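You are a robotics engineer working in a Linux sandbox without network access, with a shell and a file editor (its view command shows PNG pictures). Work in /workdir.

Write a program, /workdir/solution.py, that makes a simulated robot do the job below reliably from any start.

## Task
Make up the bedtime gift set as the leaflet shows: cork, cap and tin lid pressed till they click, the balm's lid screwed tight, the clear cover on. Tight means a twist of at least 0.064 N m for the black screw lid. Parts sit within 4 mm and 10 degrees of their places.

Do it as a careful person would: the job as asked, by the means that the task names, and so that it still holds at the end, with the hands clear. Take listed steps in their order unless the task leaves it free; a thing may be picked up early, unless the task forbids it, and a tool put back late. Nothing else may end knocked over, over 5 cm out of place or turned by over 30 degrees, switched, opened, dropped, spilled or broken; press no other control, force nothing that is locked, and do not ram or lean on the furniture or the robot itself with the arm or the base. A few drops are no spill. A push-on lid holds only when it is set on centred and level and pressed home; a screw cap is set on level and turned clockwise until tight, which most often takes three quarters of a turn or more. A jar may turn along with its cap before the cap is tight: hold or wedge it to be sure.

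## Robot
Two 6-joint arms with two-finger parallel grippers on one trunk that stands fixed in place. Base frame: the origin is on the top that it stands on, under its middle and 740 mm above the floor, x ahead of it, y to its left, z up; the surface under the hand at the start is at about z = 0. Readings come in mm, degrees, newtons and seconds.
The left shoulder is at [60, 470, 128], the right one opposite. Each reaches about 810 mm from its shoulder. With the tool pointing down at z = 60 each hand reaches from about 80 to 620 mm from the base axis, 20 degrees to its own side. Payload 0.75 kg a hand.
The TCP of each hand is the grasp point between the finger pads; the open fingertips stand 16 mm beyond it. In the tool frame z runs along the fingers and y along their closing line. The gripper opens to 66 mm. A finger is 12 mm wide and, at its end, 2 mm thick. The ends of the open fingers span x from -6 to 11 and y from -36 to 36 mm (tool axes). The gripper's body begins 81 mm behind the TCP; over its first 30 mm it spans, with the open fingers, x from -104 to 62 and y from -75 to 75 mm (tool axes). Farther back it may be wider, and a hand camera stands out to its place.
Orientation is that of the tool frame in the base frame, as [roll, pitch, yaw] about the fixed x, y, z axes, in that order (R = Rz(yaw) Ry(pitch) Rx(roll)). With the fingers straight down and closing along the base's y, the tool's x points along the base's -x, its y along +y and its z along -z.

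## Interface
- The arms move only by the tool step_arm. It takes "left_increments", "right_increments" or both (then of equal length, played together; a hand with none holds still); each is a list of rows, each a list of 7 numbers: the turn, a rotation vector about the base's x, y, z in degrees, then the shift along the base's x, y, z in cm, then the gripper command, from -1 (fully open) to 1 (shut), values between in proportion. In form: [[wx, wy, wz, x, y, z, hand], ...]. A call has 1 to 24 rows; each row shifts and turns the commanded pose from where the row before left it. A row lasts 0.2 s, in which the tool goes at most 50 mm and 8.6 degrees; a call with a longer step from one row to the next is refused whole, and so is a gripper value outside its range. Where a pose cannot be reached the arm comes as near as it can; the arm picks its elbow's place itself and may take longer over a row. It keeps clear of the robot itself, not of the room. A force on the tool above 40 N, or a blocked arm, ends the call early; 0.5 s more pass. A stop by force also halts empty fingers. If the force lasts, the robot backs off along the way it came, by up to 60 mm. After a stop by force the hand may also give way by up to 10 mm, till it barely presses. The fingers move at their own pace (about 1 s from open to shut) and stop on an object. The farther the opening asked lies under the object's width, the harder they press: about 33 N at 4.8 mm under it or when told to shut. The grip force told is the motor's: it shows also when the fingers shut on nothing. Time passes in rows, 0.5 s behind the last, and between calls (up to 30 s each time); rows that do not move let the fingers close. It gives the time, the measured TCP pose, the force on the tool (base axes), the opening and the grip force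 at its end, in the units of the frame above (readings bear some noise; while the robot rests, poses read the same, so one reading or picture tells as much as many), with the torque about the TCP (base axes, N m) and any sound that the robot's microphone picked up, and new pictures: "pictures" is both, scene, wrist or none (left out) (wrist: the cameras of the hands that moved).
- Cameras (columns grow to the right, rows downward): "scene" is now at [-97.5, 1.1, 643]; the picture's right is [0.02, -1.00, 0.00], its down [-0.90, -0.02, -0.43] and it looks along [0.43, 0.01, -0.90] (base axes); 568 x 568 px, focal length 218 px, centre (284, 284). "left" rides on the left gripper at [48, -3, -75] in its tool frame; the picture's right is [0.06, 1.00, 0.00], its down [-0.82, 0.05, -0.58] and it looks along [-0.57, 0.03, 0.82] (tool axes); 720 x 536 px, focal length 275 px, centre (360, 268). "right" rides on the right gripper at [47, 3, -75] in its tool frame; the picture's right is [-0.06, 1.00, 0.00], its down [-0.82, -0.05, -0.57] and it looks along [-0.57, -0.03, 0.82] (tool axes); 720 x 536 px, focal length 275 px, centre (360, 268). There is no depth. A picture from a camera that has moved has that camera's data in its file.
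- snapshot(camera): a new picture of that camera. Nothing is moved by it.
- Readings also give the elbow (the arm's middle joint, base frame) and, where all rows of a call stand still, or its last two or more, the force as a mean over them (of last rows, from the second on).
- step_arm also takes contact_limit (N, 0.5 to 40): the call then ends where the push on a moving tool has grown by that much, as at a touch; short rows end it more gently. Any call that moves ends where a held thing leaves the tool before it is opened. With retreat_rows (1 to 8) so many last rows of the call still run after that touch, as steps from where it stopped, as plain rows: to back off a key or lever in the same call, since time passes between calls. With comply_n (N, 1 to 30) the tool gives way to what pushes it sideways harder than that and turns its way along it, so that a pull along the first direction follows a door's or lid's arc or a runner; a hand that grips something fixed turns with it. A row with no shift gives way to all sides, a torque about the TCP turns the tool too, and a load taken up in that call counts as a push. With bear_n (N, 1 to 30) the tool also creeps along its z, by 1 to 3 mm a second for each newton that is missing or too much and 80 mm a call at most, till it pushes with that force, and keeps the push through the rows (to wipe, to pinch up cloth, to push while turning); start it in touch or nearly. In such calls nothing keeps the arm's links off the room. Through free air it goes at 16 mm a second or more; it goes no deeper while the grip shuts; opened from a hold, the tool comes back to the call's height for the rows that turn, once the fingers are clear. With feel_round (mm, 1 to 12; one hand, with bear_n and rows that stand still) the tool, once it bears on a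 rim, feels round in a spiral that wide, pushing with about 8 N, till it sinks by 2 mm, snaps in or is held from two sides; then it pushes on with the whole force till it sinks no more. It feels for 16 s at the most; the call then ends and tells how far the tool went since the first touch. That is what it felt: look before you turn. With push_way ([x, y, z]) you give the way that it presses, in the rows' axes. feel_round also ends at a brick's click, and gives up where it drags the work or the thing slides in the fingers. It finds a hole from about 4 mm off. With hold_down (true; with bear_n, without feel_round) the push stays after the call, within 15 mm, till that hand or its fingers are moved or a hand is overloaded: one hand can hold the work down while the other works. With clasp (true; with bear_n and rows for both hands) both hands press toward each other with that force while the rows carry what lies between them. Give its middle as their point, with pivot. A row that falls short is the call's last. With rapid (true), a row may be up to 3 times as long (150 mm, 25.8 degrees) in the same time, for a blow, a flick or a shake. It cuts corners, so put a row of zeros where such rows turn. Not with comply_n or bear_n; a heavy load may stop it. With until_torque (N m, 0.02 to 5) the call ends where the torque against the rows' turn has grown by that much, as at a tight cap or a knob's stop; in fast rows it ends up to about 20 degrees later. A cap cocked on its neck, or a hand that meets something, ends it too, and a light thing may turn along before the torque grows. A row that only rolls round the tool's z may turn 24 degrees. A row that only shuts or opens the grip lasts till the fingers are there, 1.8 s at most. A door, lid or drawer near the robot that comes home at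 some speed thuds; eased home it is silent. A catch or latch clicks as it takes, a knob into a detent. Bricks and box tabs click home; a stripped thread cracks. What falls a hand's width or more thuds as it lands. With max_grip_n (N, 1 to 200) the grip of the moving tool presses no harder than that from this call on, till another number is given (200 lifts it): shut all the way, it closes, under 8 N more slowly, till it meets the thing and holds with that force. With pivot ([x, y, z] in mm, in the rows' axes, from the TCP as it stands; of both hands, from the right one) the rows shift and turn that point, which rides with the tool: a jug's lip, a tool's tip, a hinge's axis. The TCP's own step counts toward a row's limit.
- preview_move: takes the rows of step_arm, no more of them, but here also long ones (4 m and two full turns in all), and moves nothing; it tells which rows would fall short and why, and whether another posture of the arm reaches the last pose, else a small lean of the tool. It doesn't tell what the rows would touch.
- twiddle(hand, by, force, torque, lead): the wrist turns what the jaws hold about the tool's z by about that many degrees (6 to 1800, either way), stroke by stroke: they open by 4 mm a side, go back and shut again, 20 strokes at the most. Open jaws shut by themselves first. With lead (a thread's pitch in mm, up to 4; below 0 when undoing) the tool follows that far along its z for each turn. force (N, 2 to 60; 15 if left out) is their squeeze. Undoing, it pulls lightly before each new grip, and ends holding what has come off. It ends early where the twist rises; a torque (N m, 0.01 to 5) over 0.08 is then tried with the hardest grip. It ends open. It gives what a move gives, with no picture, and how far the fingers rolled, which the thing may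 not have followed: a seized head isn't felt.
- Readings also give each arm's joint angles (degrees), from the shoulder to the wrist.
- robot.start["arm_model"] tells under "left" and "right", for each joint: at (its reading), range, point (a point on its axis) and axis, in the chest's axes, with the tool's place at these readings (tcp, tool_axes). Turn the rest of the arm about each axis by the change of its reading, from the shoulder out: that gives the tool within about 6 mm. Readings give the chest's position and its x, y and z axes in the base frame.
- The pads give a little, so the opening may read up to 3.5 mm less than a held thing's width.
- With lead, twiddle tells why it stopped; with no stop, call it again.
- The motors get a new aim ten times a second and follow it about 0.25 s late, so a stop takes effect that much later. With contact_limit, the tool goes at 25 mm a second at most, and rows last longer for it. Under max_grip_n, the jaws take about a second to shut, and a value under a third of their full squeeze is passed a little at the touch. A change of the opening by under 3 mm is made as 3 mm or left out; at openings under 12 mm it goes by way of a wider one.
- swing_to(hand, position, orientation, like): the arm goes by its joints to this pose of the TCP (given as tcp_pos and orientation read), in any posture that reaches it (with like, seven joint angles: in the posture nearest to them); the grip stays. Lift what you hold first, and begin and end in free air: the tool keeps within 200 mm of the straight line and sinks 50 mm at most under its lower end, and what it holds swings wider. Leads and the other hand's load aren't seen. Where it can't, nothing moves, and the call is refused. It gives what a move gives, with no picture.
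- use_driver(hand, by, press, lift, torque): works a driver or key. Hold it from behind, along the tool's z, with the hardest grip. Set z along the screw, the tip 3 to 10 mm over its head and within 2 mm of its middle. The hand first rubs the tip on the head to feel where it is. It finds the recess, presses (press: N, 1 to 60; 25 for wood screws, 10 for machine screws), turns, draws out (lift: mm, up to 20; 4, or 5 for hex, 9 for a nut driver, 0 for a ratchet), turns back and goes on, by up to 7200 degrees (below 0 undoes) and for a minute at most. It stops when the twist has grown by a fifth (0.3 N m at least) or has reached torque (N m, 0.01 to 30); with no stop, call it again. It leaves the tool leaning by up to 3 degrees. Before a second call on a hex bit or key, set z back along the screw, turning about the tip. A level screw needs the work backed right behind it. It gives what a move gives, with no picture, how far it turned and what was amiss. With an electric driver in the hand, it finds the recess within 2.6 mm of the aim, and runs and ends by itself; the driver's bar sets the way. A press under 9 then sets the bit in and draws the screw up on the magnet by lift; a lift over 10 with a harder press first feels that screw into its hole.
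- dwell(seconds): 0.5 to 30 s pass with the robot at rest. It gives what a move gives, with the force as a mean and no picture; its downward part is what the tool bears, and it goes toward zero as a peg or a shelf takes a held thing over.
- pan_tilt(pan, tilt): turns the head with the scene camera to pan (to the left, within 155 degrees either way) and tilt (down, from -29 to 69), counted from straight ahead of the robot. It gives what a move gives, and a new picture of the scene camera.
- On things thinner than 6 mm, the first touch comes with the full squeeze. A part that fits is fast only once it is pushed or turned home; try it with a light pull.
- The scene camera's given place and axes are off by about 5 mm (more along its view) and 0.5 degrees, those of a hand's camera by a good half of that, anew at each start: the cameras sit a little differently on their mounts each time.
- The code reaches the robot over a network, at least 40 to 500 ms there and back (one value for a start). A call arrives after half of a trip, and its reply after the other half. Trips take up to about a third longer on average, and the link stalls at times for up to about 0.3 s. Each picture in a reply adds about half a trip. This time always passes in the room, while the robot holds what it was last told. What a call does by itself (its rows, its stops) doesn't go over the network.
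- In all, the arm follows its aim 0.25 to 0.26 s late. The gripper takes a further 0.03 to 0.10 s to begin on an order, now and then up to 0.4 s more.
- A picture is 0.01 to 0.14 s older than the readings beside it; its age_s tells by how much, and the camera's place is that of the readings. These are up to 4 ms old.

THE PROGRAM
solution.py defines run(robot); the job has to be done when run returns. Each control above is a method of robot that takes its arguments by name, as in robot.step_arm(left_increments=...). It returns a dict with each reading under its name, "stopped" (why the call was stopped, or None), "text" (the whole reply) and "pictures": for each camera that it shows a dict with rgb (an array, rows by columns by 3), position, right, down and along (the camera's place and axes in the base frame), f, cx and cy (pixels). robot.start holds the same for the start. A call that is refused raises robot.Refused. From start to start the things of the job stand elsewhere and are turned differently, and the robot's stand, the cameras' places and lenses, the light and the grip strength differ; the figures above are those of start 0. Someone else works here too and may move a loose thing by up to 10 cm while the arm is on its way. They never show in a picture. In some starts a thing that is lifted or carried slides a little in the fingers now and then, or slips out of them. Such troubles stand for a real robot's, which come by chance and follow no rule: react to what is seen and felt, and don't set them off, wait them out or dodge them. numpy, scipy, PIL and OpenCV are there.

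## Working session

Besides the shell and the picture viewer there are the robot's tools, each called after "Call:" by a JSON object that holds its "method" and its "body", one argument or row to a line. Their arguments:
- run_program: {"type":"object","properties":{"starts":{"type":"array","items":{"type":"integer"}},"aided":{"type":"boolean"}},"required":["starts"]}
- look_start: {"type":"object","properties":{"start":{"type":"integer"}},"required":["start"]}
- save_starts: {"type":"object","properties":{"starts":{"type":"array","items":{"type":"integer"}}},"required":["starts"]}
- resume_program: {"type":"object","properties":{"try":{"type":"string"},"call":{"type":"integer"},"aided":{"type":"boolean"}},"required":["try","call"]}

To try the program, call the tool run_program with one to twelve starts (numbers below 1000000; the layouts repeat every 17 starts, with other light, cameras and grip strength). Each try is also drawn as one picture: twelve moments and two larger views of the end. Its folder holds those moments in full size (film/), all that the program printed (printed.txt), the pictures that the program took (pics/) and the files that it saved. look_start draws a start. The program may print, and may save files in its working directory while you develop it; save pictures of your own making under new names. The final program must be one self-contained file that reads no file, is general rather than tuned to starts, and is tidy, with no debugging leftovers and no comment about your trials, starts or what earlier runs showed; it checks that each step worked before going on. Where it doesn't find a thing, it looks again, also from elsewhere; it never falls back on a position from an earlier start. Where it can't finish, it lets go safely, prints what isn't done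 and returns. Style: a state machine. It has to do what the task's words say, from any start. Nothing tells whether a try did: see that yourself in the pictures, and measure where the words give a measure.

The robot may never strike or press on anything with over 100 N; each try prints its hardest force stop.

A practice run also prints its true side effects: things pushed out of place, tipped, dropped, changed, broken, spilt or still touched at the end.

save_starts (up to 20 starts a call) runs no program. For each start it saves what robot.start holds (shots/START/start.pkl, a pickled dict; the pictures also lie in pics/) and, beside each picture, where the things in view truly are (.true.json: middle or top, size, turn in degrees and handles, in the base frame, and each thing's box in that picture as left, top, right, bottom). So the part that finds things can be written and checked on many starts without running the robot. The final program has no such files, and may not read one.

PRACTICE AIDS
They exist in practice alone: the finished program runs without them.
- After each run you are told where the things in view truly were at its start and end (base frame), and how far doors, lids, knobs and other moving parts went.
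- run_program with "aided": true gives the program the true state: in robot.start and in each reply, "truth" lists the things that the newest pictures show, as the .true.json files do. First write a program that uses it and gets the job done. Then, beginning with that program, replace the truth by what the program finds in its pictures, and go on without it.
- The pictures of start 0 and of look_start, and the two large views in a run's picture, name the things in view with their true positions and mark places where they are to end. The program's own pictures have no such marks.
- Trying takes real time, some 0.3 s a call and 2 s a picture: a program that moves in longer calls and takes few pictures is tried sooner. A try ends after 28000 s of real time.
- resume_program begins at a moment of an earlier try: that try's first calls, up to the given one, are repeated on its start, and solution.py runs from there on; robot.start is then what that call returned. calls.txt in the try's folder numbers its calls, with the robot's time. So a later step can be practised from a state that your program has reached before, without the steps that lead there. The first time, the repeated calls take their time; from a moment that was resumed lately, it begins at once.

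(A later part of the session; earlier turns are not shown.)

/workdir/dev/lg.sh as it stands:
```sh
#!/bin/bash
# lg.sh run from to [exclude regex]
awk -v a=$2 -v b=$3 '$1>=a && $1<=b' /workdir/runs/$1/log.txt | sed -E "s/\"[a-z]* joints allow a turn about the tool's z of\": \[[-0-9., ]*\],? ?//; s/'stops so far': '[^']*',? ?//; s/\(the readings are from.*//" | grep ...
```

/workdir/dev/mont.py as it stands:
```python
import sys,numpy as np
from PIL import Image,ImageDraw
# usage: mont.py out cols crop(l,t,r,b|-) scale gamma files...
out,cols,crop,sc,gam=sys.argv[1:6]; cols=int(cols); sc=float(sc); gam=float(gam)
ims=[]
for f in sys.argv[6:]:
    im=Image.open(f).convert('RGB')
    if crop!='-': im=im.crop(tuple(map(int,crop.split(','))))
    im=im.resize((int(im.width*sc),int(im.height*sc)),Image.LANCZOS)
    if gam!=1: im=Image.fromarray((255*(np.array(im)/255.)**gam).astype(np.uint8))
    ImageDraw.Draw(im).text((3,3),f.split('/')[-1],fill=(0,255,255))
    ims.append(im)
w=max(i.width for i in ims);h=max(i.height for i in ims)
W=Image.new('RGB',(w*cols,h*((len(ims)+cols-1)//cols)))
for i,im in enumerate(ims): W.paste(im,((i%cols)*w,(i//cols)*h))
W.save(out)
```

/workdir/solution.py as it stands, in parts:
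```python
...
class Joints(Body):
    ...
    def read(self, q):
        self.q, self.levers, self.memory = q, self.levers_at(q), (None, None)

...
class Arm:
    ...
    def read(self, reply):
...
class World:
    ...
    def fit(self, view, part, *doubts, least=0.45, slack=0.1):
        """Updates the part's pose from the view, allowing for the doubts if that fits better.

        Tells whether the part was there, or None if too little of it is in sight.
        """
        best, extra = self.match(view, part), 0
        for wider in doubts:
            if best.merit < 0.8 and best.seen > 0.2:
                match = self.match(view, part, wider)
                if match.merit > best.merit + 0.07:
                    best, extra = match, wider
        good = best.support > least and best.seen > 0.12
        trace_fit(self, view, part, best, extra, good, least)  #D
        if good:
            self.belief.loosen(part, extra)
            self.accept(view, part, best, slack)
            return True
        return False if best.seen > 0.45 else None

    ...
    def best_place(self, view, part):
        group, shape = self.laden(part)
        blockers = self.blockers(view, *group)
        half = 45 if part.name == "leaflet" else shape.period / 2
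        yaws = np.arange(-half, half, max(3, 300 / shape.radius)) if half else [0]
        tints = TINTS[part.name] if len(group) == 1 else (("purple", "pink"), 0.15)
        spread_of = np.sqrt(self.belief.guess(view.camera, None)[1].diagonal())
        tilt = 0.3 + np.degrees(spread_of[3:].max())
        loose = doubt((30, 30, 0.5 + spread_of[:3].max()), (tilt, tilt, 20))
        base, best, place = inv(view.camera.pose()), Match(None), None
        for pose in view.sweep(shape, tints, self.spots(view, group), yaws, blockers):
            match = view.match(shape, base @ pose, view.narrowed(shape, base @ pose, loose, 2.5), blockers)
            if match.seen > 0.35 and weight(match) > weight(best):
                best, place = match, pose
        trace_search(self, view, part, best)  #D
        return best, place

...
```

Call:
{"method": "run_program", "body": {
  "starts": [0,1,2,3,5,8],
  "aided": true
}}

```text
start 0: the program ran to its end; ended at 485 s after 178 calls; force stops 0; side effects: none; picture: runs/013_start0/film.png
truly, at the start (base frame, mm): purple gift box base middle [304.0, -73.0, 17.0], turned -82.0 degrees; pink foam insert middle [242.0, 387.0, 22.0], turned -108.0 degrees; bath salts jar middle [410.0, -458.0, 44.0], turned -99.0 degrees; pillow mist bottle middle [424.0, -374.0, 57.0], turned -99.0 degrees; travel candle tin middle [432.0, -294.0, 36.0], turned -99.0 degrees; purple roll-on oil middle [276.0, -441.0, 47.0], turned -99.0 degrees; green roll-on oil middle [369.0, -274.0, 47.0], turned -99.0 degrees; square balm jar middle [350.0, -402.0, 35.0], turned -91.0 degrees; teal tea caddy middle [359.0, -336.0, 42.0], turned -105.0 degrees; clear gift cover middle [401.0, 334.0, 73.0], turned -108.0 degrees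; cork stopper middle [212.0, -425.0, 22.0], turned 81.0 degrees; white spray cap middle [231.0, -312.0, 25.0], turned 81.0 degrees; copper tin lid middle [304.0, -268.0, 18.0], turned 81.0 degrees; black screw lid middle [283.0, -366.0, 19.0], turned 81.0 degrees; gift goods board middle [325.0, -358.0, 6.0], turned -99.0 degrees; gift set leaflet middle [604.0, -33.0, 133.0], turned -90.0 degrees
truly, at the end (base frame, mm): purple gift box base middle [298.0, -77.0, 17.0], turned -92.0 degrees; pink foam insert middle [297.0, -78.0, 16.0], turned -92.0 degrees; bath salts jar middle [331.0, -14.0, 38.0], turned -92.0 degrees; pillow mist bottle middle [331.0, -77.0, 51.0], turned -92.0 degrees; travel candle tin middle [324.0, -143.0, 30.0], turned -91.0 degrees; purple roll-on oil middle [276.0, -441.0, 47.0], turned -99.0 degrees; green roll-on oil middle [369.0, -274.0, 47.0], turned -99.0 degrees; square balm jar middle [350.0, -402.0, 35.0], turned -91.0 degrees; teal tea caddy middle [359.0, -336.0, 42.0], turned -105.0 degrees; clear gift cover middle [401.0, 334.0, 73.0], turned -108.0 degrees; cork stopper middle [212.0, -425.0, 22.0], turned 81.0 degrees; white spray cap middle [231.0, -312.0, 25.0], turned 81.0 degrees; copper tin lid middle [304.0, -268.0, 18.0], turned 81.0 degrees; black screw lid middle [283.0, -366.0, 19.0], turned 81.0 degrees; gift goods board middle [325.0, -358.0, 6.0], turned -99.0 degrees; gift packaging board middle [325.0, 360.0, 6.0], turned -108.0 degrees
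insert: the left arm stopped: stopped in row 1 (left hand): the held thing left the tool; the commanded pose is now the measured one
carry: the right arm stopped: stopped in row 1 (right hand): the held thing left the tool; the commanded pose is now the measured one
carry: the foam has slipped out
insert: the right arm stopped: stopped in row 5 (right hand): the held thing left the tool; the commanded pose is now the measured one
approach: no grip on the tin lid leaves room for the hand
approach: no grip on the tin lid leaves room for the hand
approach: no grip on the tin lid leaves room for the hand
approach: no grip on the tin lid leaves room for the hand
approach: no grip on the tin lid leaves room for the hand
approach: no grip on the tin lid leaves room for the hand
approach: no grip on the tin lid leaves room for the hand
Not done: tin lid, spray cap, cork, tea caddy, balm jar, screw lid, green roll-on, purple roll-on, cover

start 1: the program ran to its end; ended at 896 s after 159 calls; force stops 0; side effects: none; picture: runs/013_start1/film.png
truly, at the start (base frame, mm): purple gift box base middle [303.0, 38.0, 17.0], turned -108.0 degrees; pink foam insert middle [237.0, 341.0, 22.0], turned -96.0 degrees; bath salts jar middle [433.0, -424.0, 44.0], turned -83.0 degrees; pillow mist bottle middle [423.0, -339.0, 57.0], turned -83.0 degrees; travel candle tin middle [409.0, -260.0, 36.0], turned -83.0 degrees; purple roll-on oil middle [300.0, -445.0, 47.0], turned -83.0 degrees; green roll-on oil middle [343.0, -258.0, 47.0], turned -83.0 degrees; square balm jar middle [361.0, -387.0, 35.0], turned -75.0 degrees; teal tea caddy middle [351.0, -321.0, 42.0], turned -89.0 degrees; clear gift cover middle [405.0, 324.0, 73.0], turned -96.0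 degrees; cork stopper middle [235.0, -447.0, 22.0], turned 97.0 degrees; white spray cap middle [221.0, -333.0, 25.0], turned 97.0 degrees; copper tin lid middle [279.0, -271.0, 18.0], turned 97.0 degrees; black screw lid middle [286.0, -371.0, 19.0], turned 97.0 degrees; gift set leaflet middle [593.0, -53.0, 133.0], turned -90.0 degrees; gift packaging board middle [325.0, 332.0, 6.0], turned -96.0 degrees
truly, at the end (base frame, mm): purple gift box base middle [303.0, 38.0, 17.0], turned -108.0 degrees; pink foam insert middle [307.0, 37.0, 30.0], turned -108.0 degrees; bath salts jar middle [433.0, -424.0, 44.0], turned -83.0 degrees; pillow mist bottle middle [423.0, -339.0, 57.0], turned -83.0 degrees; travel candle tin middle [409.0, -260.0, 36.0], turned -83.0 degrees; purple roll-on oil middle [300.0, -445.0, 47.0], turned -83.0 degrees; green roll-on oil middle [343.0, -258.0, 47.0], turned -83.0 degrees; square balm jar middle [361.0, -387.0, 35.0], turned -75.0 degrees; teal tea caddy middle [351.0, -321.0, 42.0], turned -89.0 degrees; clear gift cover middle [405.0, 324.0, 73.0], turned -96.0 degrees; cork stopper middle [235.0, -447.0, 22.0], turned 97.0 degrees; white spray cap middle [221.0, -333.0, 25.0], turned 97.0 degrees; copper tin lid middle [279.0, -271.0, 18.0], turned 97.0 degrees; black screw lid middle [286.0, -371.0, 19.0], turned 97.0 degrees; gift goods board middle [324.0, -351.0, 6.0], turned -83.0 degrees; gift packaging board middle [325.0, 332.0, 6.0], turned -96.0 degrees
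insert: the left arm stopped: stopped in row 5 (left hand): the held thing left the tool; the commanded pose is now the measured one
approach: the foam is not to be seen
approach: the foam is not to be seen
approach: the foam is not to be seen
approach: the foam is not to be seen
approach: the foam is not to be seen
approach: the foam is not to be seen
Not done: foam, salts jar, mist bottle, candle tin, tin lid, spray cap, cork, tea caddy, balm jar, screw lid, green roll-on, purple roll-on, cover

start 2: the program ran to its end; ended at 888 s after 152 calls; force stops 0; side effects: none; picture: runs/013_start2/film.png
truly, at the start (base frame, mm): purple gift box base middle [291.0, -63.0, 17.0], turned -96.0 degrees; pink foam insert middle [235.0, 236.0, 22.0], turned -90.0 degrees; bath salts jar middle [443.0, -425.0, 44.0], turned -84.0 degrees; pillow mist bottle middle [435.0, -341.0, 57.0], turned -84.0 degrees; travel candle tin middle [422.0, -262.0, 36.0], turned -84.0 degrees; purple roll-on oil middle [309.0, -444.0, 47.0], turned -84.0 degrees; green roll-on oil middle [356.0, -258.0, 47.0], turned -84.0 degrees; square balm jar middle [371.0, -387.0, 35.0], turned -76.0 degrees; teal tea caddy middle [362.0, -321.0, 42.0], turned -90.0 degrees; clear gift cover middle [403.0, 236.0, 73.0], turned -90.0 degrees; cork stopper middle [244.0, -445.0, 22.0], turned 96.0 degrees; white spray cap middle [233.0, -331.0, 25.0], turned 96.0 degrees; copper tin lid middle [292.0, -269.0, 18.0], turned 96.0 degrees; black screw lid middle [297.0, -369.0, 19.0], turned 96.0 degrees; gift goods board middle [335.0, -351.0, 6.0], turned -84.0 degrees; gift packaging board middle [323.0, 236.0, 6.0], turned -90.0 degrees
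truly, at the end (base frame, mm): purple gift box base middle [291.0, -63.0, 17.0], turned -96.0 degrees; pink foam insert middle [289.0, -62.0, 30.0], turned -95.0 degrees; bath salts jar middle [443.0, -425.0, 44.0], turned -84.0 degrees; pillow mist bottle middle [435.0, -341.0, 57.0], turned -84.0 degrees; travel candle tin middle [422.0, -262.0, 36.0], turned -84.0 degrees; purple roll-on oil middle [309.0, -444.0, 47.0], turned -84.0 degrees; green roll-on oil middle [356.0, -258.0, 47.0], turned -84.0 degrees; square balm jar middle [371.0, -387.0, 35.0], turned -76.0 degrees; teal tea caddy middle [362.0, -321.0, 42.0], turned -90.0 degrees; clear gift cover middle [403.0, 236.0, 73.0], turned -90.0 degrees; cork stopper middle [244.0, -445.0, 22.0], turned 96.0 degrees; white spray cap middle [233.0, -331.0, 25.0], turned 96.0 degrees; copper tin lid middle [292.0, -269.0, 18.0], turned 96.0 degrees; black screw lid middle [297.0, -369.0, 19.0], turned 96.0 degrees; gift goods board middle [335.0, -351.0, 6.0], turned -84.0 degrees; gift packaging board middle [323.0, 236.0, 6.0], turned -90.0 degrees
carry: the foam has slipped out
approach: the foam is not to be seen
approach: the box is not to be seen
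approach: the box is not to be seen
approach: the box is not to be seen
approach: the box is not to be seen
approach: the box is not to be seen
Not done: foam, salts jar, mist bottle, candle tin, tin lid, spray cap, cork, tea caddy, balm jar, screw lid, green roll-on, purple roll-on, cover

start 3: the program ran to its end; ended at 278 s after 95 calls; force stops 0; side effects: none; picture: runs/013_start3/film.png
truly, at the start (base frame, mm): purple gift box base middle [294.0, -63.0, 17.0], turned -69.0 degrees; pink foam insert middle [201.0, 244.0, 22.0], turned -87.0 degrees; bath salts jar middle [429.0, -433.0, 44.0], turned -87.0 degrees; pillow mist bottle middle [425.0, -348.0, 57.0], turned -87.0 degrees; travel candle tin middle [417.0, -269.0, 36.0], turned -87.0 degrees; purple roll-on oil middle [294.0, -444.0, 47.0], turned -87.0 degrees; green roll-on oil middle [351.0, -262.0, 47.0], turned -87.0 degrees; square balm jar middle [359.0, -391.0, 35.0], turned -79.0 degrees; teal tea caddy middle [354.0, -325.0, 42.0], turned -93.0 degrees; clear gift cover middle [369.0, 254.0, 73.0], turned -87.0 degrees; cork stopper middle [229.0, -442.0, 22.0], turned 93.0 degrees; white spray cap middle [224.0, -327.0, 25.0], turned 93.0 degrees; copper tin lid middle [286.0, -270.0, 18.0], turned 93.0 degrees; black screw lid middle [286.0, -370.0, 19.0], turned 93.0 degrees; gift goods board middle [325.0, -353.0, 6.0], turned -87.0 degrees; gift packaging board middle [289.0, 249.0, 6.0], turned -87.0 degrees
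truly, at the end (base frame, mm): purple gift box base middle [294.0, -63.0, 17.0], turned -69.0 degrees; pink foam insert middle [295.0, -64.0, 16.0], turned -69.0 degrees; bath salts jar middle [300.0, 10.0, 38.0], turned -68.0 degrees; pillow mist bottle middle [327.0, -50.0, 51.0], turned -70.0 degrees; travel candle tin middle [346.0, -112.0, 30.0], turned -72.0 degrees; purple roll-on oil middle [294.0, -444.0, 47.0], turned -87.0 degrees; green roll-on oil middle [351.0, -262.0, 47.0], turned -87.0 degrees; square balm jar middle [359.0, -391.0, 35.0], turned -79.0 degrees; teal tea caddy middle [354.0, -325.0, 42.0], turned -93.0 degrees; clear gift cover middle [369.0, 254.0, 73.0], turned -87.0 degrees; cork stopper middle [229.0, -442.0, 22.0], turned 93.0 degrees; white spray cap middle [224.0, -327.0, 25.0], turned 93.0 degrees; copper tin lid middle [286.0, -270.0, 18.0], turned 93.0 degrees; black screw lid middle [286.0, -370.0, 19.0], turned 93.0 degrees; gift goods board middle [325.0, -353.0, 6.0], turned -87.0 degrees; gift packaging board middle [289.0, 249.0, 6.0], turned -87.0 degrees
carry: the left arm stopped: stopped in row 15 (left hand): the held thing left the tool; the commanded pose is now the measured one
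approach: no grip on the tin lid leaves room for the hand
approach: no grip on the tin lid leaves room for the hand
approach: no grip on the tin lid leaves room for the hand
approach: no grip on the tin lid leaves room for the hand
approach: no grip on the tin lid leaves room for the hand
approach: no grip on the tin lid leaves room for the hand
approach: no grip on the tin lid leaves room for the hand
Not done: tin lid, spray cap, cork, tea caddy, balm jar, screw lid, green roll-on, purple roll-on, cover

start 5: the program ran to its end; ended at 783 s after 140 calls; force stops 0; side effects: none; picture: runs/013_start5/film.png
truly, at the start (base frame, mm): purple gift box base middle [284.0, -62.0, 17.0], turned -71.0 degrees; pink foam insert middle [220.0, 294.0, 22.0], turned -103.0 degrees; bath salts jar middle [439.0, -451.0, 44.0], turned -90.0 degrees; pillow mist bottle middle [440.0, -366.0, 57.0], turned -90.0 degrees; travel candle tin middle [435.0, -286.0, 36.0], turned -90.0 degrees; purple roll-on oil middle [304.0, -456.0, 47.0], turned -90.0 degrees; green roll-on oil middle [370.0, -276.0, 47.0], turned -90.0 degrees; square balm jar middle [372.0, -406.0, 35.0], turned -82.0 degrees; teal tea caddy middle [370.0, -339.0, 42.0], turned -96.0 degrees; clear gift cover middle [384.0, 256.0, 73.0], turned -103.0 degrees; cork stopper middle [239.0, -451.0, 22.0], turned 90.0 degrees; white spray cap middle [240.0, -336.0, 25.0], turned 90.0 degrees; copper tin lid middle [305.0, -281.0, 18.0], turned 90.0 degrees; black screw lid middle [300.0, -381.0, 19.0], turned 90.0 degrees; gift set leaflet middle [600.0, -30.0, 133.0], turned -90.0 degrees; gift goods board middle [340.0, -366.0, 6.0], turned -90.0 degrees
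truly, at the end (base frame, mm): purple gift box base middle [284.0, -62.0, 17.0], turned -71.0 degrees; pink foam insert middle [286.0, -61.0, 30.0], turned -71.0 degrees; bath salts jar middle [439.0, -451.0, 44.0], turned -90.0 degrees; pillow mist bottle middle [440.0, -366.0, 57.0], turned -90.0 degrees; travel candle tin middle [435.0, -286.0, 36.0], turned -90.0 degrees; purple roll-on oil middle [304.0, -456.0, 47.0], turned -90.0 degrees; green roll-on oil middle [370.0, -276.0, 47.0], turned -90.0 degrees; square balm jar middle [372.0, -406.0, 35.0], turned -82.0 degrees; teal tea caddy middle [370.0, -339.0, 42.0], turned -96.0 degrees; clear gift cover middle [384.0, 256.0, 73.0], turned -103.0 degrees; cork stopper middle [239.0, -451.0, 22.0], turned 90.0 degrees; white spray cap middle [240.0, -336.0, 25.0], turned 90.0 degrees; copper tin lid middle [305.0, -281.0, 18.0], turned 90.0 degrees; black screw lid middle [300.0, -381.0, 19.0], turned 90.0 degrees; gift goods board middle [340.0, -366.0, 6.0], turned -90.0 degrees; gift packaging board middle [306.0, 275.0, 6.0], turned -103.0 degrees
grasp: the foam has slipped out
carry: the left arm stopped: stopped in row 18 (left hand): the held thing left the tool; the commanded pose is now the measured one
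approach: the foam is not to be seen
approach: the box is not to be seen
approach: the box is not to be seen
approach: the box is not to be seen
approach: the box is not to be seen
Not done: foam, salts jar, mist bottle, candle tin, tin lid, spray cap, cork, tea caddy, balm jar, screw lid, green roll-on, purple roll-on, cover

start 8: the program ran to its end; ended at 443 s after 149 calls; force stops 0; side effects: none; picture: runs/013_start8/film.png
truly, at the start (base frame, mm): purple gift box base middle [248.0, -59.0, 17.0], turned -72.0 degrees; pink foam insert middle [219.0, 283.0, 22.0], turned -100.0 degrees; bath salts jar middle [449.0, -472.0, 44.0], turned -90.0 degrees; pillow mist bottle middle [449.0, -387.0, 57.0], turned -90.0 degrees; travel candle tin middle [444.0, -307.0, 36.0], turned -90.0 degrees; purple roll-on oil middle [314.0, -476.0, 47.0], turned -90.0 degrees; green roll-on oil middle [379.0, -296.0, 47.0], turned -90.0 degrees; square balm jar middle [381.0, -426.0, 35.0], turned -82.0 degrees; teal tea caddy middle [379.0, -359.0, 42.0], turned -96.0 degrees; clear gift cover middle [385.0, 253.0, 73.0], turned -100.0 degrees; cork stopper middle [249.0, -471.0, 22.0], turned 90.0 degrees; white spray cap middle [249.0, -356.0, 25.0], turned 90.0 degrees; copper tin lid middle [314.0, -301.0, 18.0], turned 90.0 degrees; black screw lid middle [309.0, -401.0, 19.0], turned 90.0 degrees; gift set leaflet middle [600.0, -30.0, 133.0], turned -90.0 degrees; gift goods board middle [349.0, -386.0, 6.0], turned -90.0 degrees
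truly, at the end (base frame, mm): purple gift box base middle [250.0, -59.0, 17.0], turned -73.0 degrees; pink foam insert middle [251.0, -60.0, 16.0], turned -73.0 degrees; bath salts jar middle [262.0, 12.0, 38.0], turned -72.0 degrees; pillow mist bottle middle [283.0, -48.0, 51.0], turned -73.0 degrees; travel candle tin middle [298.0, -113.0, 30.0], turned -73.0 degrees; purple roll-on oil middle [314.0, -476.0, 47.0], turned -90.0 degrees; green roll-on oil middle [379.0, -296.0, 47.0], turned -90.0 degrees; square balm jar middle [381.0, -426.0, 35.0], turned -82.0 degrees; teal tea caddy middle [379.0, -359.0, 42.0], turned -96.0 degrees; clear gift cover middle [385.0, 253.0, 73.0], turned -100.0 degrees; cork stopper middle [249.0, -471.0, 22.0], turned 90.0 degrees; white spray cap middle [249.0, -356.0, 25.0], turned 90.0 degrees; copper tin lid middle [314.0, -301.0, 18.0], turned 90.0 degrees; black screw lid middle [309.0, -401.0, 19.0], turned 90.0 degrees; gift goods board middle [349.0, -386.0, 6.0], turned -90.0 degrees; gift packaging board middle [306.0, 267.0, 6.0], turned -100.0 degrees
insert: the foam has slipped out
approach: no grip on the tin lid leaves room for the hand
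approach: no grip on the tin lid leaves room for the hand
approach: no grip on the tin lid leaves room for the hand
approach: no grip on the tin lid leaves room for the hand
approach: no grip on the tin lid leaves room for the hand
approach: no grip on the tin lid leaves room for the hand
approach: no grip on the tin lid leaves room for the hand
Not done: tin lid, spray cap, cork, tea caddy, balm jar, screw lid, green roll-on, purple roll-on, cover
```

```bash
cd /workdir; W=150 dev/lg.sh 013_start0 0 60 'search|CHECK| fit (pack|good|cover|fing)' | awk '!($3=="fit" && $1<10)' | head -120
```

```text
 0 0 STATE survey None
 10 45 fit box ok s0.78 v0.90 u2 [-1.39 0.2 0.59 0.16 0.17 -0.02]
 10 45 fit salts jar ok s0.90 v1.00 u2 [-0.7 0.34 0.46 0.03 -0.08 -0.02]
 10 45 fit tea caddy ok s0.76 v1.00 u3 [-0.15 -0.19 -0.72 0.02 0.02 -0.01]
 10 45 fit balm jar ok s0.82 v1.00 u2 [-0.23 0.36 0.01 -0.09 -0.05 0.35]
 10 45 fit screw lid ok s0.85 v0.79 u2 [-0.53 -0.09 0.26 -0.01 0.02 -0.02]
 10 45 fit mist bottle ok s0.61 v1.00 u2 [-0.45 -0.26 -0.03 0.04 -0.1 0.03]
 10 45 fit green roll-on ok s0.70 v1.00 u3 [-0.79 -0.02 0.18 0.02 -0.09 0.02]
 10 45 fit candle tin ok s0.63 v1.00 u0 [-0.19 0.03 -0.03 -0. 0.01 0.]
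 10 45 fit tin lid ok s0.73 v1.00 u4 wide [-2.31 -3.58 -0.82 -0.01 -0.01 0.29]
 11 50 fit box ok s0.84 v0.87 u1 [-1.53 1.24 0.57 0.09 -0.04 -0.02]
 11 50 fit candle tin ok s0.69 v0.22 u15 [-0.67 -1.59 1.8 -0.08 -0.15 -0.14]
 11 50 STATE choose None
 11 50 map box 2.00 [6.8 -2.77 0.86 -0.39]
 11 50 map packaging board 1.40 [5.76 -8.68 -0.67 -0.41]
 11 50 map goods board 2.00 [5.18 -2.76 1.31 -0.84]
 11 50 map leaflet 0.50 [-8.87 1.53 -0.02 -0.41]
 11 50 map foam 1.19 [4.92 -7.55 0.4 -0.45]
 11 50 map cover 0.91 [5.54 -8.07 0.31 -0.49]
 11 50 map mist bottle 0.98 [5.19 -4.64 -0.02 -0.84]
 11 50 map green roll-on 1.04 [6.96 -3.29 0.02 -0.81]
 11 50 map purple roll-on 0.65 [4.61 -3.44 -0.25 -0.77]
 11 50 map salts jar 1.11 [4.3 -4.6 0.49 -0.76]
 11 50 map tea caddy 1.12 [6.16 -3.83 -0.57 -0.06]
 11 50 map candle tin 1.26 [6.12 -4.75 -0.96 -0.83]
 11 50 map balm jar 1.18 [4.88 -4.68 -0.05 -0.88]
 11 50 map spray cap 0.97 [5.45 -2.32 0.09 -0.66]
 11 50 map cork 0.95 [4.55 -3.51 -0.27 -0.66]
 11 50 map tin lid 0.89 [5.81 -2.75 -1.11 -0.53]
 11 50 map screw lid 1.13 [4.85 -3.14 0.39 -0.79]
 11 50 STATE approach foam
 11 50 plan left foam cost 6.61 yaw -15.74 10.29 lean 13.98 spin 0.00 stretch 0.95
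 13 57 fit foam ok s0.88 v0.44 u4 [0.54 0.19 -0.71 0.04 -0.27 0.1]
 13 57 STATE grasp foam
 14 60 fit foam ok s0.70 v0.22 u4 [0.25 0.56 -0.08 0.16 -0.26 0.09]
 14 60 grip err [0.53 -0.44 -1.28 -0.04 -0.24 0.11]
 15 62 closed 21.20 of 26 force 21.10
 16 64 squash 19.13 width 18.80
 16 64 fit foam ok s0.64 v0.22 u14 [0.52 -5.11 2.55 -0.12 0.92 -0.31]
 16 64 in hand vs plan [0.98 0.64 -0.63 -0.06 -0.7 -0.22] width 18.80
 16 64 STATE carry foam
 17 70 squash 19.13 width 18.80
 17 70 fit foam ok s0.57 v0.24 u5 [0.2 -0.22 -0.14 -0.03 -0.32 0.24]
 17 70 STATE insert foam
 19 76 squash 19.09 width 18.60
 19 76 fit foam ok s0.72 v0.23 u1 wide [2. -0.58 -1.88 -0.49 -3.83 1.35]
 19 76 hover [-1.45 0.48 -29.35 -0.13 3.8 -1.47] over 1.35
 20 78 squash 18.93 width 18.60
 20 78 fit foam ok s0.59 v0.24 u0 wide [-1.3 0.02 0.65 0.38 1.03 -0.75]
 20 78 hover [1.91 1.94 -32.95 1.09 -0.14 0.66] over 4.95
 21 80 squash 19.13 width 18.80
 21 80 fit foam ok s0.57 v0.24 u4 [-0.08 -0.08 0.1 -0.23 0.19 -0.19]
 21 80 hover [0.12 0.89 -32.26 0.96 -0.03 0.13] over 4.26
 22 83 squash 18.98 width 18.80
 22 83 fit foam ok s0.58 v0.22 u0 wide [-0.19 0.21 0.47 -0.21 0.3 0.52]
 22 83 hover [0.09 -2.69 -30.52 0.3 -0.1 -0.18] over 2.52
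 23 85 squash 18.78 width 18.60
 23 85 fit foam BAD s0.43 v0.22 u5 [-0.11 0.09 0.02 -0.18 -0.37 -0.08]
 23 85 hover [-0.4 0.71 -30.59 1.13 0.39 -0.2] over 2.59
 24 87 !! step_arm {'stopped': 'stopped in row 1 (left hand): the held thing left the tool; the commanded pose is now the measured one', 'stopped in r
 24 87 TROUBLE insert the left arm stopped: stopped in row 1 (left hand): the held thing left the tool; the commanded pose is now the measured one
 24 87 STATE recover foam
 26 90 STATE approach foam
 29 99 fit box ok s0.67 v0.87 u2 wide [1.86 -6.3 -0.01 -0.06 -0.05 -1.2]
 29 99 fit candle tin ok s0.68 v0.27 u4 [-0.13 -0.87 0.28 0.08 -0.08 -0.15]
 29 99 plan right foam cost 2.45 yaw 9.43 9.59 lean 0.02 spin 0.00 stretch 0.86
 30 110 fit foam ok s0.77 v0.46 u3 [2.36 -0.23 -0.14 0.11 0.06 -0.04]
 30 110 fit box ok s0.71 v0.27 u14 [0.52 -0.02 -1.22 0.31 0.13 -0.01]
 30 110 STATE grasp foam
 31 113 fit foam ok s0.71 v0.25 u9 [0.46 0.42 -0.57 0.11 -0.38 0.24]
 31 113 grip err [-1.37 -0.23 -0.63 -0.35 -0.22 -0.15]
 32 116 closed 19.70 of 26 force 14.40
 33 118 squash 20.02 width 18.60
 33 118 fit foam ok s0.71 v0.33 u7 [3.67 -0.96 0.85 -0.03 -0.39 1.66]
 33 118 in hand vs plan [0. 0.01 -0.12 -0.07 0.54 1.62] width 18.60
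 33 118 STATE carry foam
 34 121 !! step_arm {'stopped': 'stopped in row 1 (right hand): the held thing left the tool; the commanded pose is now the measured one', 'stopped in
 34 121 TROUBLE carry the right arm stopped: stopped in row 1 (right hand): the held thing left the tool; the commanded pose is now the measured one
 34 121 STATE recover foam
 36 124 STATE approach foam
 39 128 fit box ok s0.71 v0.88 u1 wide [4.22 -2.43 -0.11 -0.07 0.02 0.78]
 39 128 fit candle tin ok s0.68 v0.38 u2 [-0.02 -0.63 -0.05 0.09 0. -0.07]
 39 128 plan right foam cost 4.37 yaw -169.53 -169.61 lean 0.02 spin 0.00 stretch 0.85
 40 141 fit foam ok s0.86 v0.43 u2 [0.21 1.83 -0.17 0.33 -0.24 -0.08]
 40 141 fit box ok s0.74 v0.68 u2 [-0.26 -0.13 0.05 0. -0.25 -0.12]
 40 141 STATE grasp foam
 41 144 fit foam ok s0.81 v0.29 u3 [0.16 0.44 -0.59 0.04 0.01 -0.01]
 41 144 grip err [0.73 1.25 -0.58 0.49 0.16 0.05]
 42 147 closed 20.00 of 26 force 14.90
 43 149 squash 19.91 width 18.80
 43 149 fit foam ok s0.48 v0.54 u10 [-2.37 2.81 0.52 -0.7 -1.46 -3.38]
 43 149 in hand vs plan [0.06 1. 0.03 0.76 -1.34 -3.3] width 18.80
 43 149 STATE carry foam
 44 152 TROUBLE carry the foam has slipped out
 44 152 STATE recover foam
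 46 156 STATE approach foam
 47 161 fit candle tin ok s0.72 v0.38 u1 [0.04 -0.2 0.29 0.02 0.03 -0.05]
 47 161 fit box ok s0.71 v0.87 u2 wide [-3.97 0.3 -0.22 -0.04 0.01 -3.67]
 47 161 plan right foam cost 5.49 yaw 6.66 6.67 lean 0.01 spin 0.00 stretch 0.86
 48 170 fit box ok s0.78 v0.30 u6 [0.59 0.59 -1.27 0.3 0.02 -0.09]
 48 170 fit foam ok s0.82 v0.54 u8 [-0.13 0.04 1.02 -0.12 0. -0.03]
 48 170 STATE grasp foam
 49 174 fit foam ok s0.68 v0.28 u7 [0.18 -0.03 -0.46 -0.09 -0.39 0.12]
 49 174 grip err [1.15 -0.94 -2.89 -0.19 -0.22 0.11]
 50 175 grip err [1.47 -1.06 0.51 -0.19 -0.23 -0.]
 51 176 grip err [1.36 -0.27 2.42 -0.09 -0.21 -0.01]
 52 178 grip err [-0.28 2.38 2.67 0.56 0.18 -0.03]
 53 179 grip err [0.52 1.62 2.62 0.4 -0.14 0.08]
 55 182 closed 20.00 of 26 force 14.60
 56 185 squash 19.56 width 18.60
 56 185 fit foam ok s0.53 v0.33 u3 [-0.63 -0.38 1.05 -0.04 0.33 1.06]
 56 185 in hand vs plan [-0.58 -0.28 1.87 -0.03 -0.25 1.02] width 18.60
 56 185 STATE carry foam
 57 188 squash 19.40 width 18.60
 57 188 fit foam ok s0.47 v0.33 u10 [-0.26 -0.11 0.38 0. 0.2 0.33]
 57 188 STATE insert foam
 59 193 squash 19.40 width 18.60
 59 193 fit foam ok s0.49 v0.32 u2 [-0.06 0.01 -0.08 0.08 -0.11 0.12]
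 59 193 fit box ok s0.51 v0.13 u39 [-0.32 2.28 1.38 0.31 0.19 -0.81]
 59 193 hover [0.77 2.03 -31.28 -0.04 0.34 -0.92] over 3.28
```

```bash
cd /workdir && cat dev/j1.py | head -12; cat > dev/k1.py <<'E'
import sys,pickle
def replies(run):
    f=open(f'/workdir/runs/{run}/replies.pkl','rb'); out=[]
    while 1:
        try: out.append(pickle.load(f))
        except EOFError: return out
if __name__=='__main__':
  for run in sys.argv[1:]:
    s=''
    for n,name,k,r in replies(run):
        side='left' if 'left_increments' in k else 'right' if 'right_increments' in k else None
        if side and 'time_s' in r and r[side+'_grip_width']<27 and n<64 and k[side+'_increments'][-1][6]>.3:
            s+=f" {n}:{r['time_s']:.0f}s {r[side+'_grip_width']}/{r[side+'_gripper_force']}"+('!' if r['stopped'] else '')
    print(run,s[:700])
E
python3 dev/k1.py 013_start{0,1,2,3,5,8} 009_start{0,1}
```

```text
import sys; sys.path.insert(0,'/workdir/dev')
from off import *
def replies(run):
    out=[]; f=open(f'/workdir/runs/{run}/replies.pkl','rb')
    while True:
        try: out.append(pickle.load(f))
        except EOFError: return out
def series(run,side,start):
    ch=Chain(start,side)
    def rd(r):
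        T=frame(Rotation.from_euler('xyz',r[side+'_orientation'],degrees=True).as_matrix(),r[side+'_tcp_pos'])
        return T,ch.inverse(T,np.radians(r[side+'_joint angles'])[JOINTS])
013_start0  15:62s 21.2/21.1 16:64s 18.8/7.9 17:70s 18.8/5.7 18:73s 18.6/5.5 19:76s 18.6/4.7 20:78s 18.6/5.4 21:80s 18.8/5.5 22:83s 18.8/5.5 23:85s 18.6/4.9 24:87s 18.6/0.1! 25:88s 18.6/0.2 32:116s 19.7/14.4 33:118s 18.6/6.9 34:121s 17.4/0.1! 35:122s 17.4/0.0 42:147s 20.0/14.9 43:149s 18.8/4.3 44:152s 18.6/3.2 45:154s 18.6/3.4 55:182s 20.0/14.6 56:185s 18.6/6.9 57:188s 18.6/6.7 58:191s 18.6/6.7 59:193s 18.6/6.2 60:196s 18.6/5.7 61:198s 18.6/6.3 62:200s 18.6/6.4 63:203s 18.6/6.2
013_start1  16:65s 21.1/15.7 17:67s 19.1/6.1 18:72s 18.7/5.0 19:74s 20.3/1.2! 20:75s 17.6/0.1
013_start2  16:69s 21.3/13.4 17:71s 19.2/7.8 18:76s 18.9/3.0 19:77s 18.9/3.5
013_start3  15:82s 20.6/15.5 16:84s 18.5/5.9 17:89s 24.5/0.8! 18:90s 17.5/0.1 25:119s 20.6/16.0 26:121s 19.2/8.6 27:124s 18.5/7.4 28:127s 18.9/4.4 29:129s 19.2/4.8 30:132s 18.9/5.7 31:134s 18.9/5.1 32:136s 18.9/5.6 33:138s 18.9/5.4 34:140s 18.9/5.1 35:142s 19.6/7.1 36:145s 19.2/6.2 37:147s 19.9/10.1
013_start5  20:70s 20.0/14.6 21:72s 18.7/3.5 22:73s 18.7/3.2 28:99s 20.5/17.3 29:100s 18.8/7.4 30:106s 14.6/25.3! 31:107s 17.6/0.0
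013_start8  16:81s 22.3/17.4 17:83s 19.7/10.1 18:89s 18.8/3.6 19:92s 18.8/4.0 20:94s 19.1/4.0 21:97s 19.7/6.4 22:100s 19.4/5.2 23:102s 19.1/4.4 24:104s 20.0/6.6 25:107s 19.7/6.6 26:110s 19.4/5.4 27:112s 19.1/4.3 28:115s 19.1/4.4 29:117s 19.1/3.9 30:120s 19.4/5.0 31:122s 19.1/4.2 32:125s 19.1/4.0 33:127s 19.1/3.7 34:129s 19.1/4.2 36:132s 19.1/4.8 37:135s 19.7/5.9 38:137s 19.4/4.6 39:140s 18.8/3.5 40:141s 18.8/3.5 53:186s 20.0/10.3 54:189s 19.4/7.0 55:192s 19.4/7.1 56:195s 19.4/7.1 57:197s 19.4/7.4 58:200s 19.7/8.4 59:202s 20.0/9.2 60:205s 20.3/9.2 62:208s 19.7/8.6 63:210s 19.7/8.5
009_start0  7:18s 24.4/9.2 8:20s 22.6/8.7 9:21s 20.9/8.9 10:23s 19.4/9.8 11:24s 18.6/9.5 12:26s 17.1/10.2 13:32s 15.4/9.5 14:34s 15.4/10.2 15:36s 15.4/10.7 16:37s 15.4/9.9 17:38s 15.4/10.8 18:40s 15.1/9.9 19:41s 15.1/9.7 20:42s 15.1/10.2 21:44s 15.4/11.1 22:47s 19.1/14.0
009_start1  8:18s 24.6/9.5 9:19s 23.0/9.2 10:20s 21.4/9.4 11:22s 20.3/9.4 12:23s 18.7/9.2 13:25s 17.2/9.3 14:30s 15.2/9.6 15:31s 14.8/9.5 16:33s 14.4/9.5 17:34s 14.4/10.0 18:35s 14.4/9.6 19:37s 14.4/9.7 20:38s 14.4/10.0 21:39s 14.4/9.9 22:41s 15.2/12.9 23:44s 18.3/13.7
```

```bash
cd /workdir && python3 dev/mont.py tmp/a.png 3 - 0.42 1 runs/013_start0/v016_* runs/013_start0/v017_* runs/013_start0/v019_* runs/013_start0/v023_* runs/013_start0/v033_* runs/013_start0/v057_*; ls runs/013_start0/v0{16,17,19,23,33,57}_*
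```

```text
runs/013_start0/v016_2.jpg
runs/013_start0/v017_3.jpg
runs/013_start0/v019_4.jpg
runs/013_start0/v023_8.jpg
runs/013_start0/v033_2.jpg
runs/013_start0/v057_1.jpg
```

View /workdir/tmp/a.png

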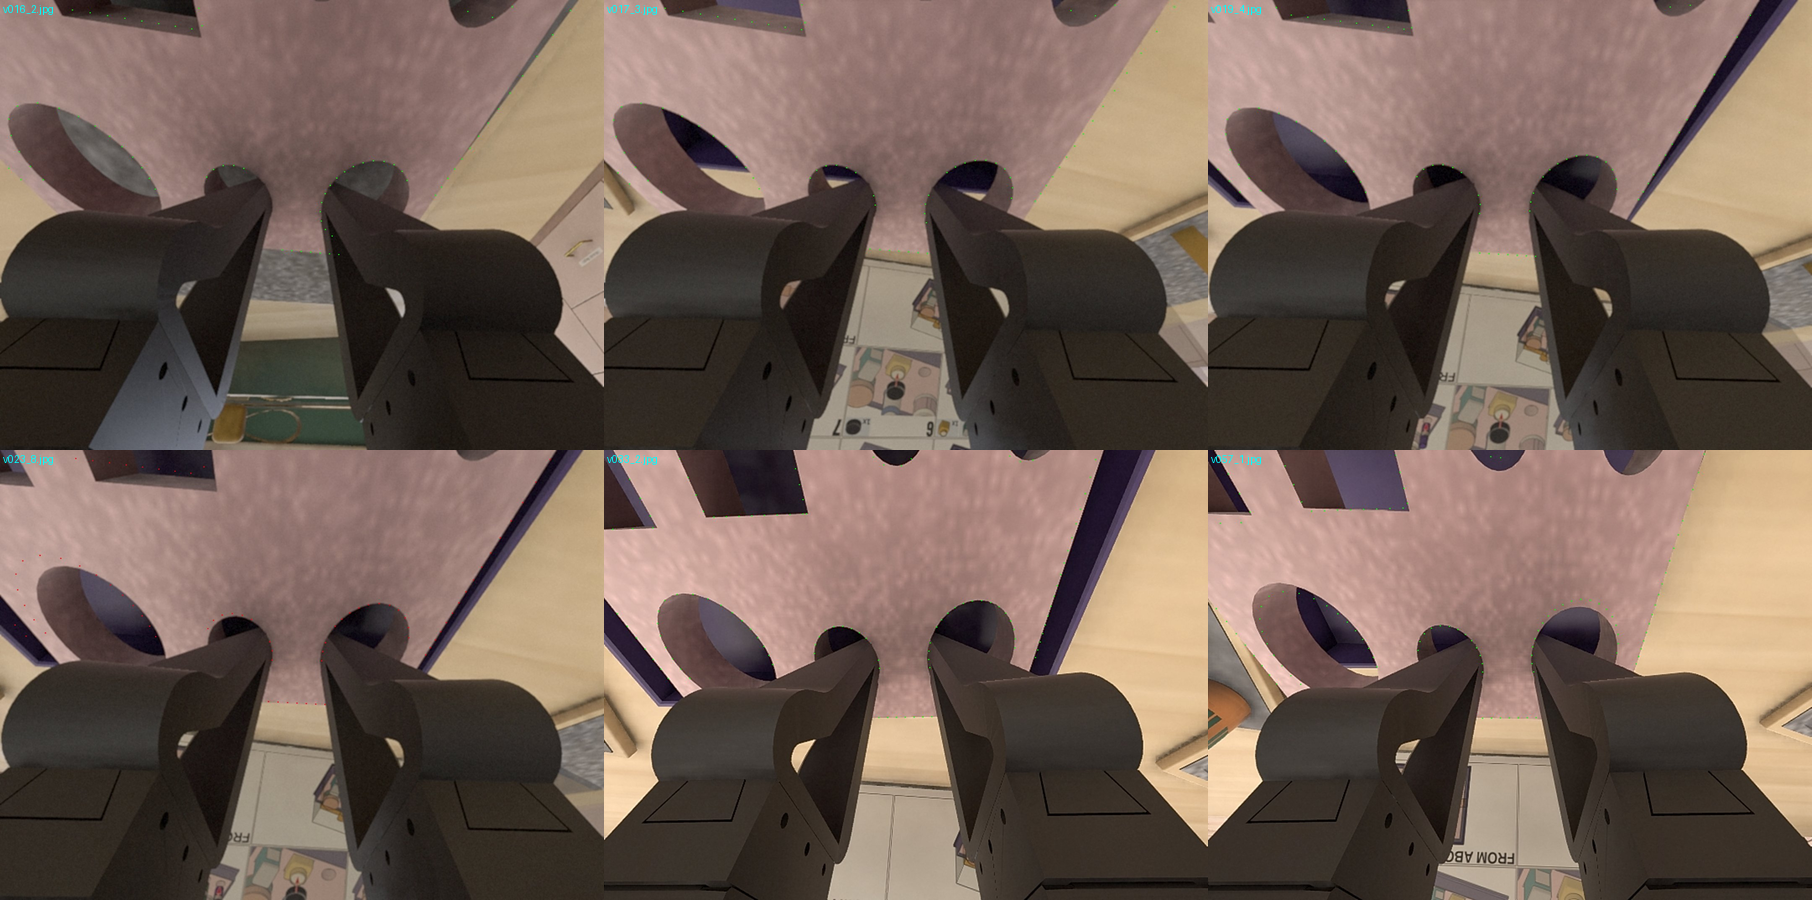

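```bash
cd /workdir && cat > dev/k2.py <<'E'
from k1 import *
import numpy as np
for run in sys.argv[1:]:
    box=None; s=''; last=None
    for n,name,k,r in replies(run):
        T={t['name']:t for t in r.get('truth') or []}
        box=T.get('purple gift box base',box); f=T.get('pink foam insert')
        if f and box and n<75:
            a=np.radians(box['yaw']+90); d=np.array(f['centre'][:2])-box['centre'][:2]; d=np.array([[np.cos(a),np.sin(a)],[-np.sin(a),np.cos(a)]])@d
            row=f"({d[0]:.0f},{d[1]:.0f},z{f['centre'][2]:.0f},y{(f['yaw']-box['yaw']+90)%180-90:.0f},t{f['tilt']})"
            if np.abs(d).max()<30 and f['centre'][2]<60 and row!=last: s+=f" {n}{row}"; last=row; size=f['size']
    print(run,s,size)
E
cd dev; python3 k2.py 013_start{0,1,2,3,5,8} 009_start{0,1,2,13}
```

```text
013_start0  18(2,1,z53,y1,t1) 19(1,1,z40,y1,t3) 20(1,1,z43,y0,t1) 21(1,1,z43,y1,t1) 22(-0,6,z41,y0,t1) 23(-1,2,z40,y-1,t2) 24(-1,2,z16,y0,t0) 25(-1,0,z16,y0,t0) 32(0,1,z16,y-1,t0) 33(1,-1,z37,y1,t1) 34(1,-1,z16,y2,t0) 35(-0,-1,z16,y1,t0) 36(0,0,z16,y1,t0) 42(1,-0,z16,y2,t1) 43(1,-1,z36,y3,t1) 46(1,-2,z16,y0,t0) 47(1,-0,z16,y0,t0) 55(1,-0,z17,y1,t1) 56(0,0,z38,y2,t1) 59(1,-1,z46,y0,t0) 60(1,-0,z48,y-1,t0) 61(3,2,z47,y-1,t1) 62(3,1,z47,y-2,t1) 63(2,-0,z47,y-1,t1) 64(2,-1,z47,y-1,t0) 65(2,1,z47,y-2,t1) 66(1,1,z48,y-2,t1) 67(2,-0,z48,y-1,t1) 68(2,-0,z48,y-2,t0) 69(2,-1,z44,y-2,t0) 70(1,-1,z42,y-2,t3) 71(-0,-4,z32,y0,t1) 72(0,0,z16,y1,t0) 73(0,2,z16,y0,t0) 74(0,1,z16,y0,t0) [198.0, 128.0, 20.0]
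013_start1  19(3,1,z43,y1,t10) 20(5,2,z30,y1,t13) 21(4,0,z30,y0,t13) [198.0, 128.0, 20.0]
013_start2  20(-2,-0,z30,y1,t13) 21(-2,1,z30,y1,t13) [198.0, 128.0, 20.0]
013_start3  17(0,17,z29,y0,t11) 18(-0,2,z16,y-1,t0) 19(0,1,z16,y0,t0) 25(1,-1,z16,y1,t0) 26(1,-0,z35,y2,t1) 29(3,-1,z50,y2,t0) 30(3,0,z57,y5,t2) 31(4,2,z47,y4,t1) 32(4,-0,z47,y5,t3) 33(5,2,z47,y5,t3) 34(6,1,z42,y6,t3) 35(7,-0,z40,y5,t5) 36(2,-2,z34,y2,t5) 37(-0,-1,z16,y1,t0) 38(0,0,z16,y-1,t0) 39(-1,-2,z16,y0,t0) 51(-0,-1,z16,y0,t0) 65(1,-1,z16,y0,t0) [198.0, 128.0, 20.0]
013_start5  31(2,-5,z30,y0,t13) 32(2,0,z30,y0,t13) [198.0, 128.0, 20.0]
013_start8  19(-3,-2,z52,y1,t1) 20(-1,-2,z42,y1,t1) 21(2,-2,z42,y2,t1) 22(2,-3,z42,y2,t2) 23(3,0,z43,y0,t3) 24(0,-2,z35,y2,t6) 25(-2,2,z35,y0,t5) 26(-1,0,z35,y0,t3) 27(0,0,z35,y0,t3) 28(0,0,z33,y-1,t2) 29(-1,1,z33,y0,t3) 30(1,3,z29,y2,t3) 31(1,1,z30,y2,t3) 32(0,0,z29,y2,t2) 33(0,0,z28,y2,t2) 34(2,-1,z29,y3,t2) 36(2,-1,z42,y2,t2) 37(-1,0,z38,y0,t4) 38(0,1,z43,y-1,t4) 39(-0,2,z36,y0,t4) 40(1,2,z36,y0,t4) 41(1,1,z16,y0,t0) 50(0,1,z37,y0,t3) 53(-2,-4,z50,y-2,t10) 54(-1,-4,z50,y-1,t10) 55(-4,-5,z47,y-1,t1) 56(-2,-3,z46,y-1,t0) 57(-1,-3,z45,y-2,t1) 58(0,-3,z45,y-2,t1) 59(0,-3,z45,y-1,t2) 60(-1,-5,z46,y-1,t2) 61(-1,-5,z46,y-1,t3) 62(-1,-6,z57,y-1,t4) 63(-4,-6,z49,y-1,t4) 64(-4,-5,z50,y-1,t2) 66(-3,-4,z50,y-1,t2) 67(-3,-4,z51,y-1,t2) 68(-6,-4,z52,y-1,t3) 69(-5,-5,z53,y-1,t3) 70(-4,-4,z52,y-1,t3) 72(-3,-4,z53,y-1,t3) 73(-5,-7,z46,y-1,t4) 74(-5,-7,z44,y0,t4) [198.0, 128.0, 20.0]
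009_start0  13(-10,-3,z44,y3,t0) 14(-5,-0,z37,y2,t7) 15(-1,-1,z37,y2,t8) 16(-1,-2,z37,y2,t8) 17(1,-2,z35,y3,t8) 18(2,-1,z34,y4,t8) 19(1,-0,z34,y3,t8) 20(2,-0,z30,y4,t8) 21(0,4,z26,y2,t6) 22(-5,8,z16,y-6,t0) 23(-1,3,z16,y0,t0) 24(-1,2,z16,y0,t0) 25(-1,0,z16,y0,t0) 43(-1,-1,z16,y0,t0) 44(-0,-1,z16,y-1,t0) 57(-0,-1,z16,y0,t0) 58(-0,-1,z16,y-1,t0) 59(1,-0,z16,y0,t0) 63(1,-1,z16,y0,t0) 64(1,-0,z16,y0,t0) [198.0, 128.0, 20.0]
009_start1  14(-1,-1,z53,y2,t3) 15(0,0,z44,y2,t0) 16(1,3,z48,y2,t1) 17(3,1,z50,y2,t0) 18(3,-0,z50,y3,t0) 19(1,1,z51,y2,t1) 20(2,-0,z51,y2,t1) 21(4,-2,z51,y2,t0) 22(-1,4,z30,y-1,t5) 23(4,4,z16,y7,t1) 24(-1,3,z16,y0,t0) 25(-1,1,z16,y0,t0) 26(0,-1,z16,y0,t0) 37(1,-1,z13,y0,t1) 38(1,-1,z15,y0,t0) 39(1,-1,z16,y0,t0) 40(0,0,z16,y1,t0) 41(-0,1,z16,y1,t0) 42(-0,1,z16,y0,t0) 45(-0,1,z16,y1,t0) 57(-0,1,z16,y0,t0) 58(-2,2,z16,y1,t0) 59(-2,2,z16,y0,t0) 71(-2,2,z15,y0,t0) 72(-2,2,z16,y0,t1) 73(-1,1,z16,y0,t0) [198.0, 128.0, 20.0]
009_start2  [198.0, 128.0, 20.0]
009_start13  14(-4,4,z55,y1,t1) 15(2,7,z34,y4,t7) 16(0,5,z30,y1,t5) 17(-0,4,z27,y0,t4) 18(1,5,z26,y1,t4) 19(2,4,z26,y3,t3) 21(2,3,z26,y3,t3) 22(2,3,z30,y2,t2) 23(1,8,z19,y1,t2) 24(0,2,z16,y0,t0) 25(0,1,z16,y0,t0) 42(0,1,z14,y0,t0) 43(0,1,z16,y0,t0) 60(0,1,z14,y0,t0) 61(0,1,z16,y0,t0) [198.0, 128.0, 20.0]
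```

```bash
cd /workdir && cat > dev/ld.py <<'E'
"""load a run's own code, checkpoints and pictures"""
import sys,pickle,json,glob,os,io,numpy as np,cv2
from k1 import replies
def code(path):
    G={'__name__':'sol'}; exec(compile(open(path).read(),path,'exec'),G); return G
class Replay:
    class Refused(Exception): pass
    def __init__(s,run): s.run=run; s.R={n:r for n,_,_,r in replies(run)}; s.calls={n:(name,k) for n,name,k,_ in replies(run)}; s.truth={}
    def pics(s):
        """call number -> {camera: file}"""
        files=sorted({os.path.basename(f)[:3] for f in glob.glob(f'/workdir/runs/{s.run}/pics/*.png')})[1:]; out={}; it=iter(files)
        return files
    def reply(s,n):
        r=dict(s.R[n]); r['pictures']={}
        for f in glob.glob(f'/workdir/runs/{s.run}/pics/{n:03d}_*.png'):
            p=json.load(open(f[:-3]+'json')); p['rgb']=cv2.imread(f)[...,::-1].copy(); r['pictures'][f[:-4].split('_')[-1]]=p
        return r
def load(run,n,G=None):
    G=G or code(f'/workdir/runs/{run}/solution.py'); rb=Replay(run)
    job=G['restore'](open(f'/workdir/runs/{run}/state{n:03d}.pkl','rb').read(),rb)
    for k in ('note','trace_fit','trace_search'): G[k]=lambda *a:None
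    return G,job,rb
E
cd dev; ls ../runs/013_start0/pics | grep png | sed -n 8,24p | tr '\n' ' '; ls ../runs/013_start0/*.pkl | tr '\n' ' '; python3 - <<'E'
from ld import *
rb=Replay('013_start0'); print([(n,k[1].get('pictures')) for n,k in rb.calls.items() if n<24])
E
python3 mont.py ../tmp/a.png 1 0,0,1440,640 1 1 ../runs/013_start0/v016_2.jpg ../runs/013_start3/v032_*.jpg
```

```text
013_right.png 015_right.png 018_left.png 019_left.png 022_left.png 023_left.png 026_left.png 028_left.png 029_left.png 030_left.png 032_left.png 033_left.png 040_right.png 041_right.png 043_right.png 046_right.png 047_right.png ../runs/013_start0/replies.pkl ../runs/013_start0/state011.pkl ../runs/013_start0/state016.pkl ../runs/013_start0/state116.pkl ../runs/013_start0/state124.pkl ../runs/013_start0/state132.pkl ../runs/013_start0/state137.pkl ../runs/013_start0/state149.pkl ../runs/013_start0/state158.pkl ../runs/013_start0/state165.pkl [(1, 'none'), (2, None), (3, 'none'), (4, None), (5, None), (6, 'wrist'), (7, 'wrist'), (8, 'none'), (9, 'wrist'), (10, 'wrist'), (11, 'wrist'), (12, 'none'), (13, 'wrist'), (14, 'wrist'), (15, 'none'), (16, 'wrist'), (17, 'wrist'), (18, 'none'), (19, 'wrist'), (20, 'wrist'), (21, 'wrist'), (22, 'wrist'), (23, 'wrist')]
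```

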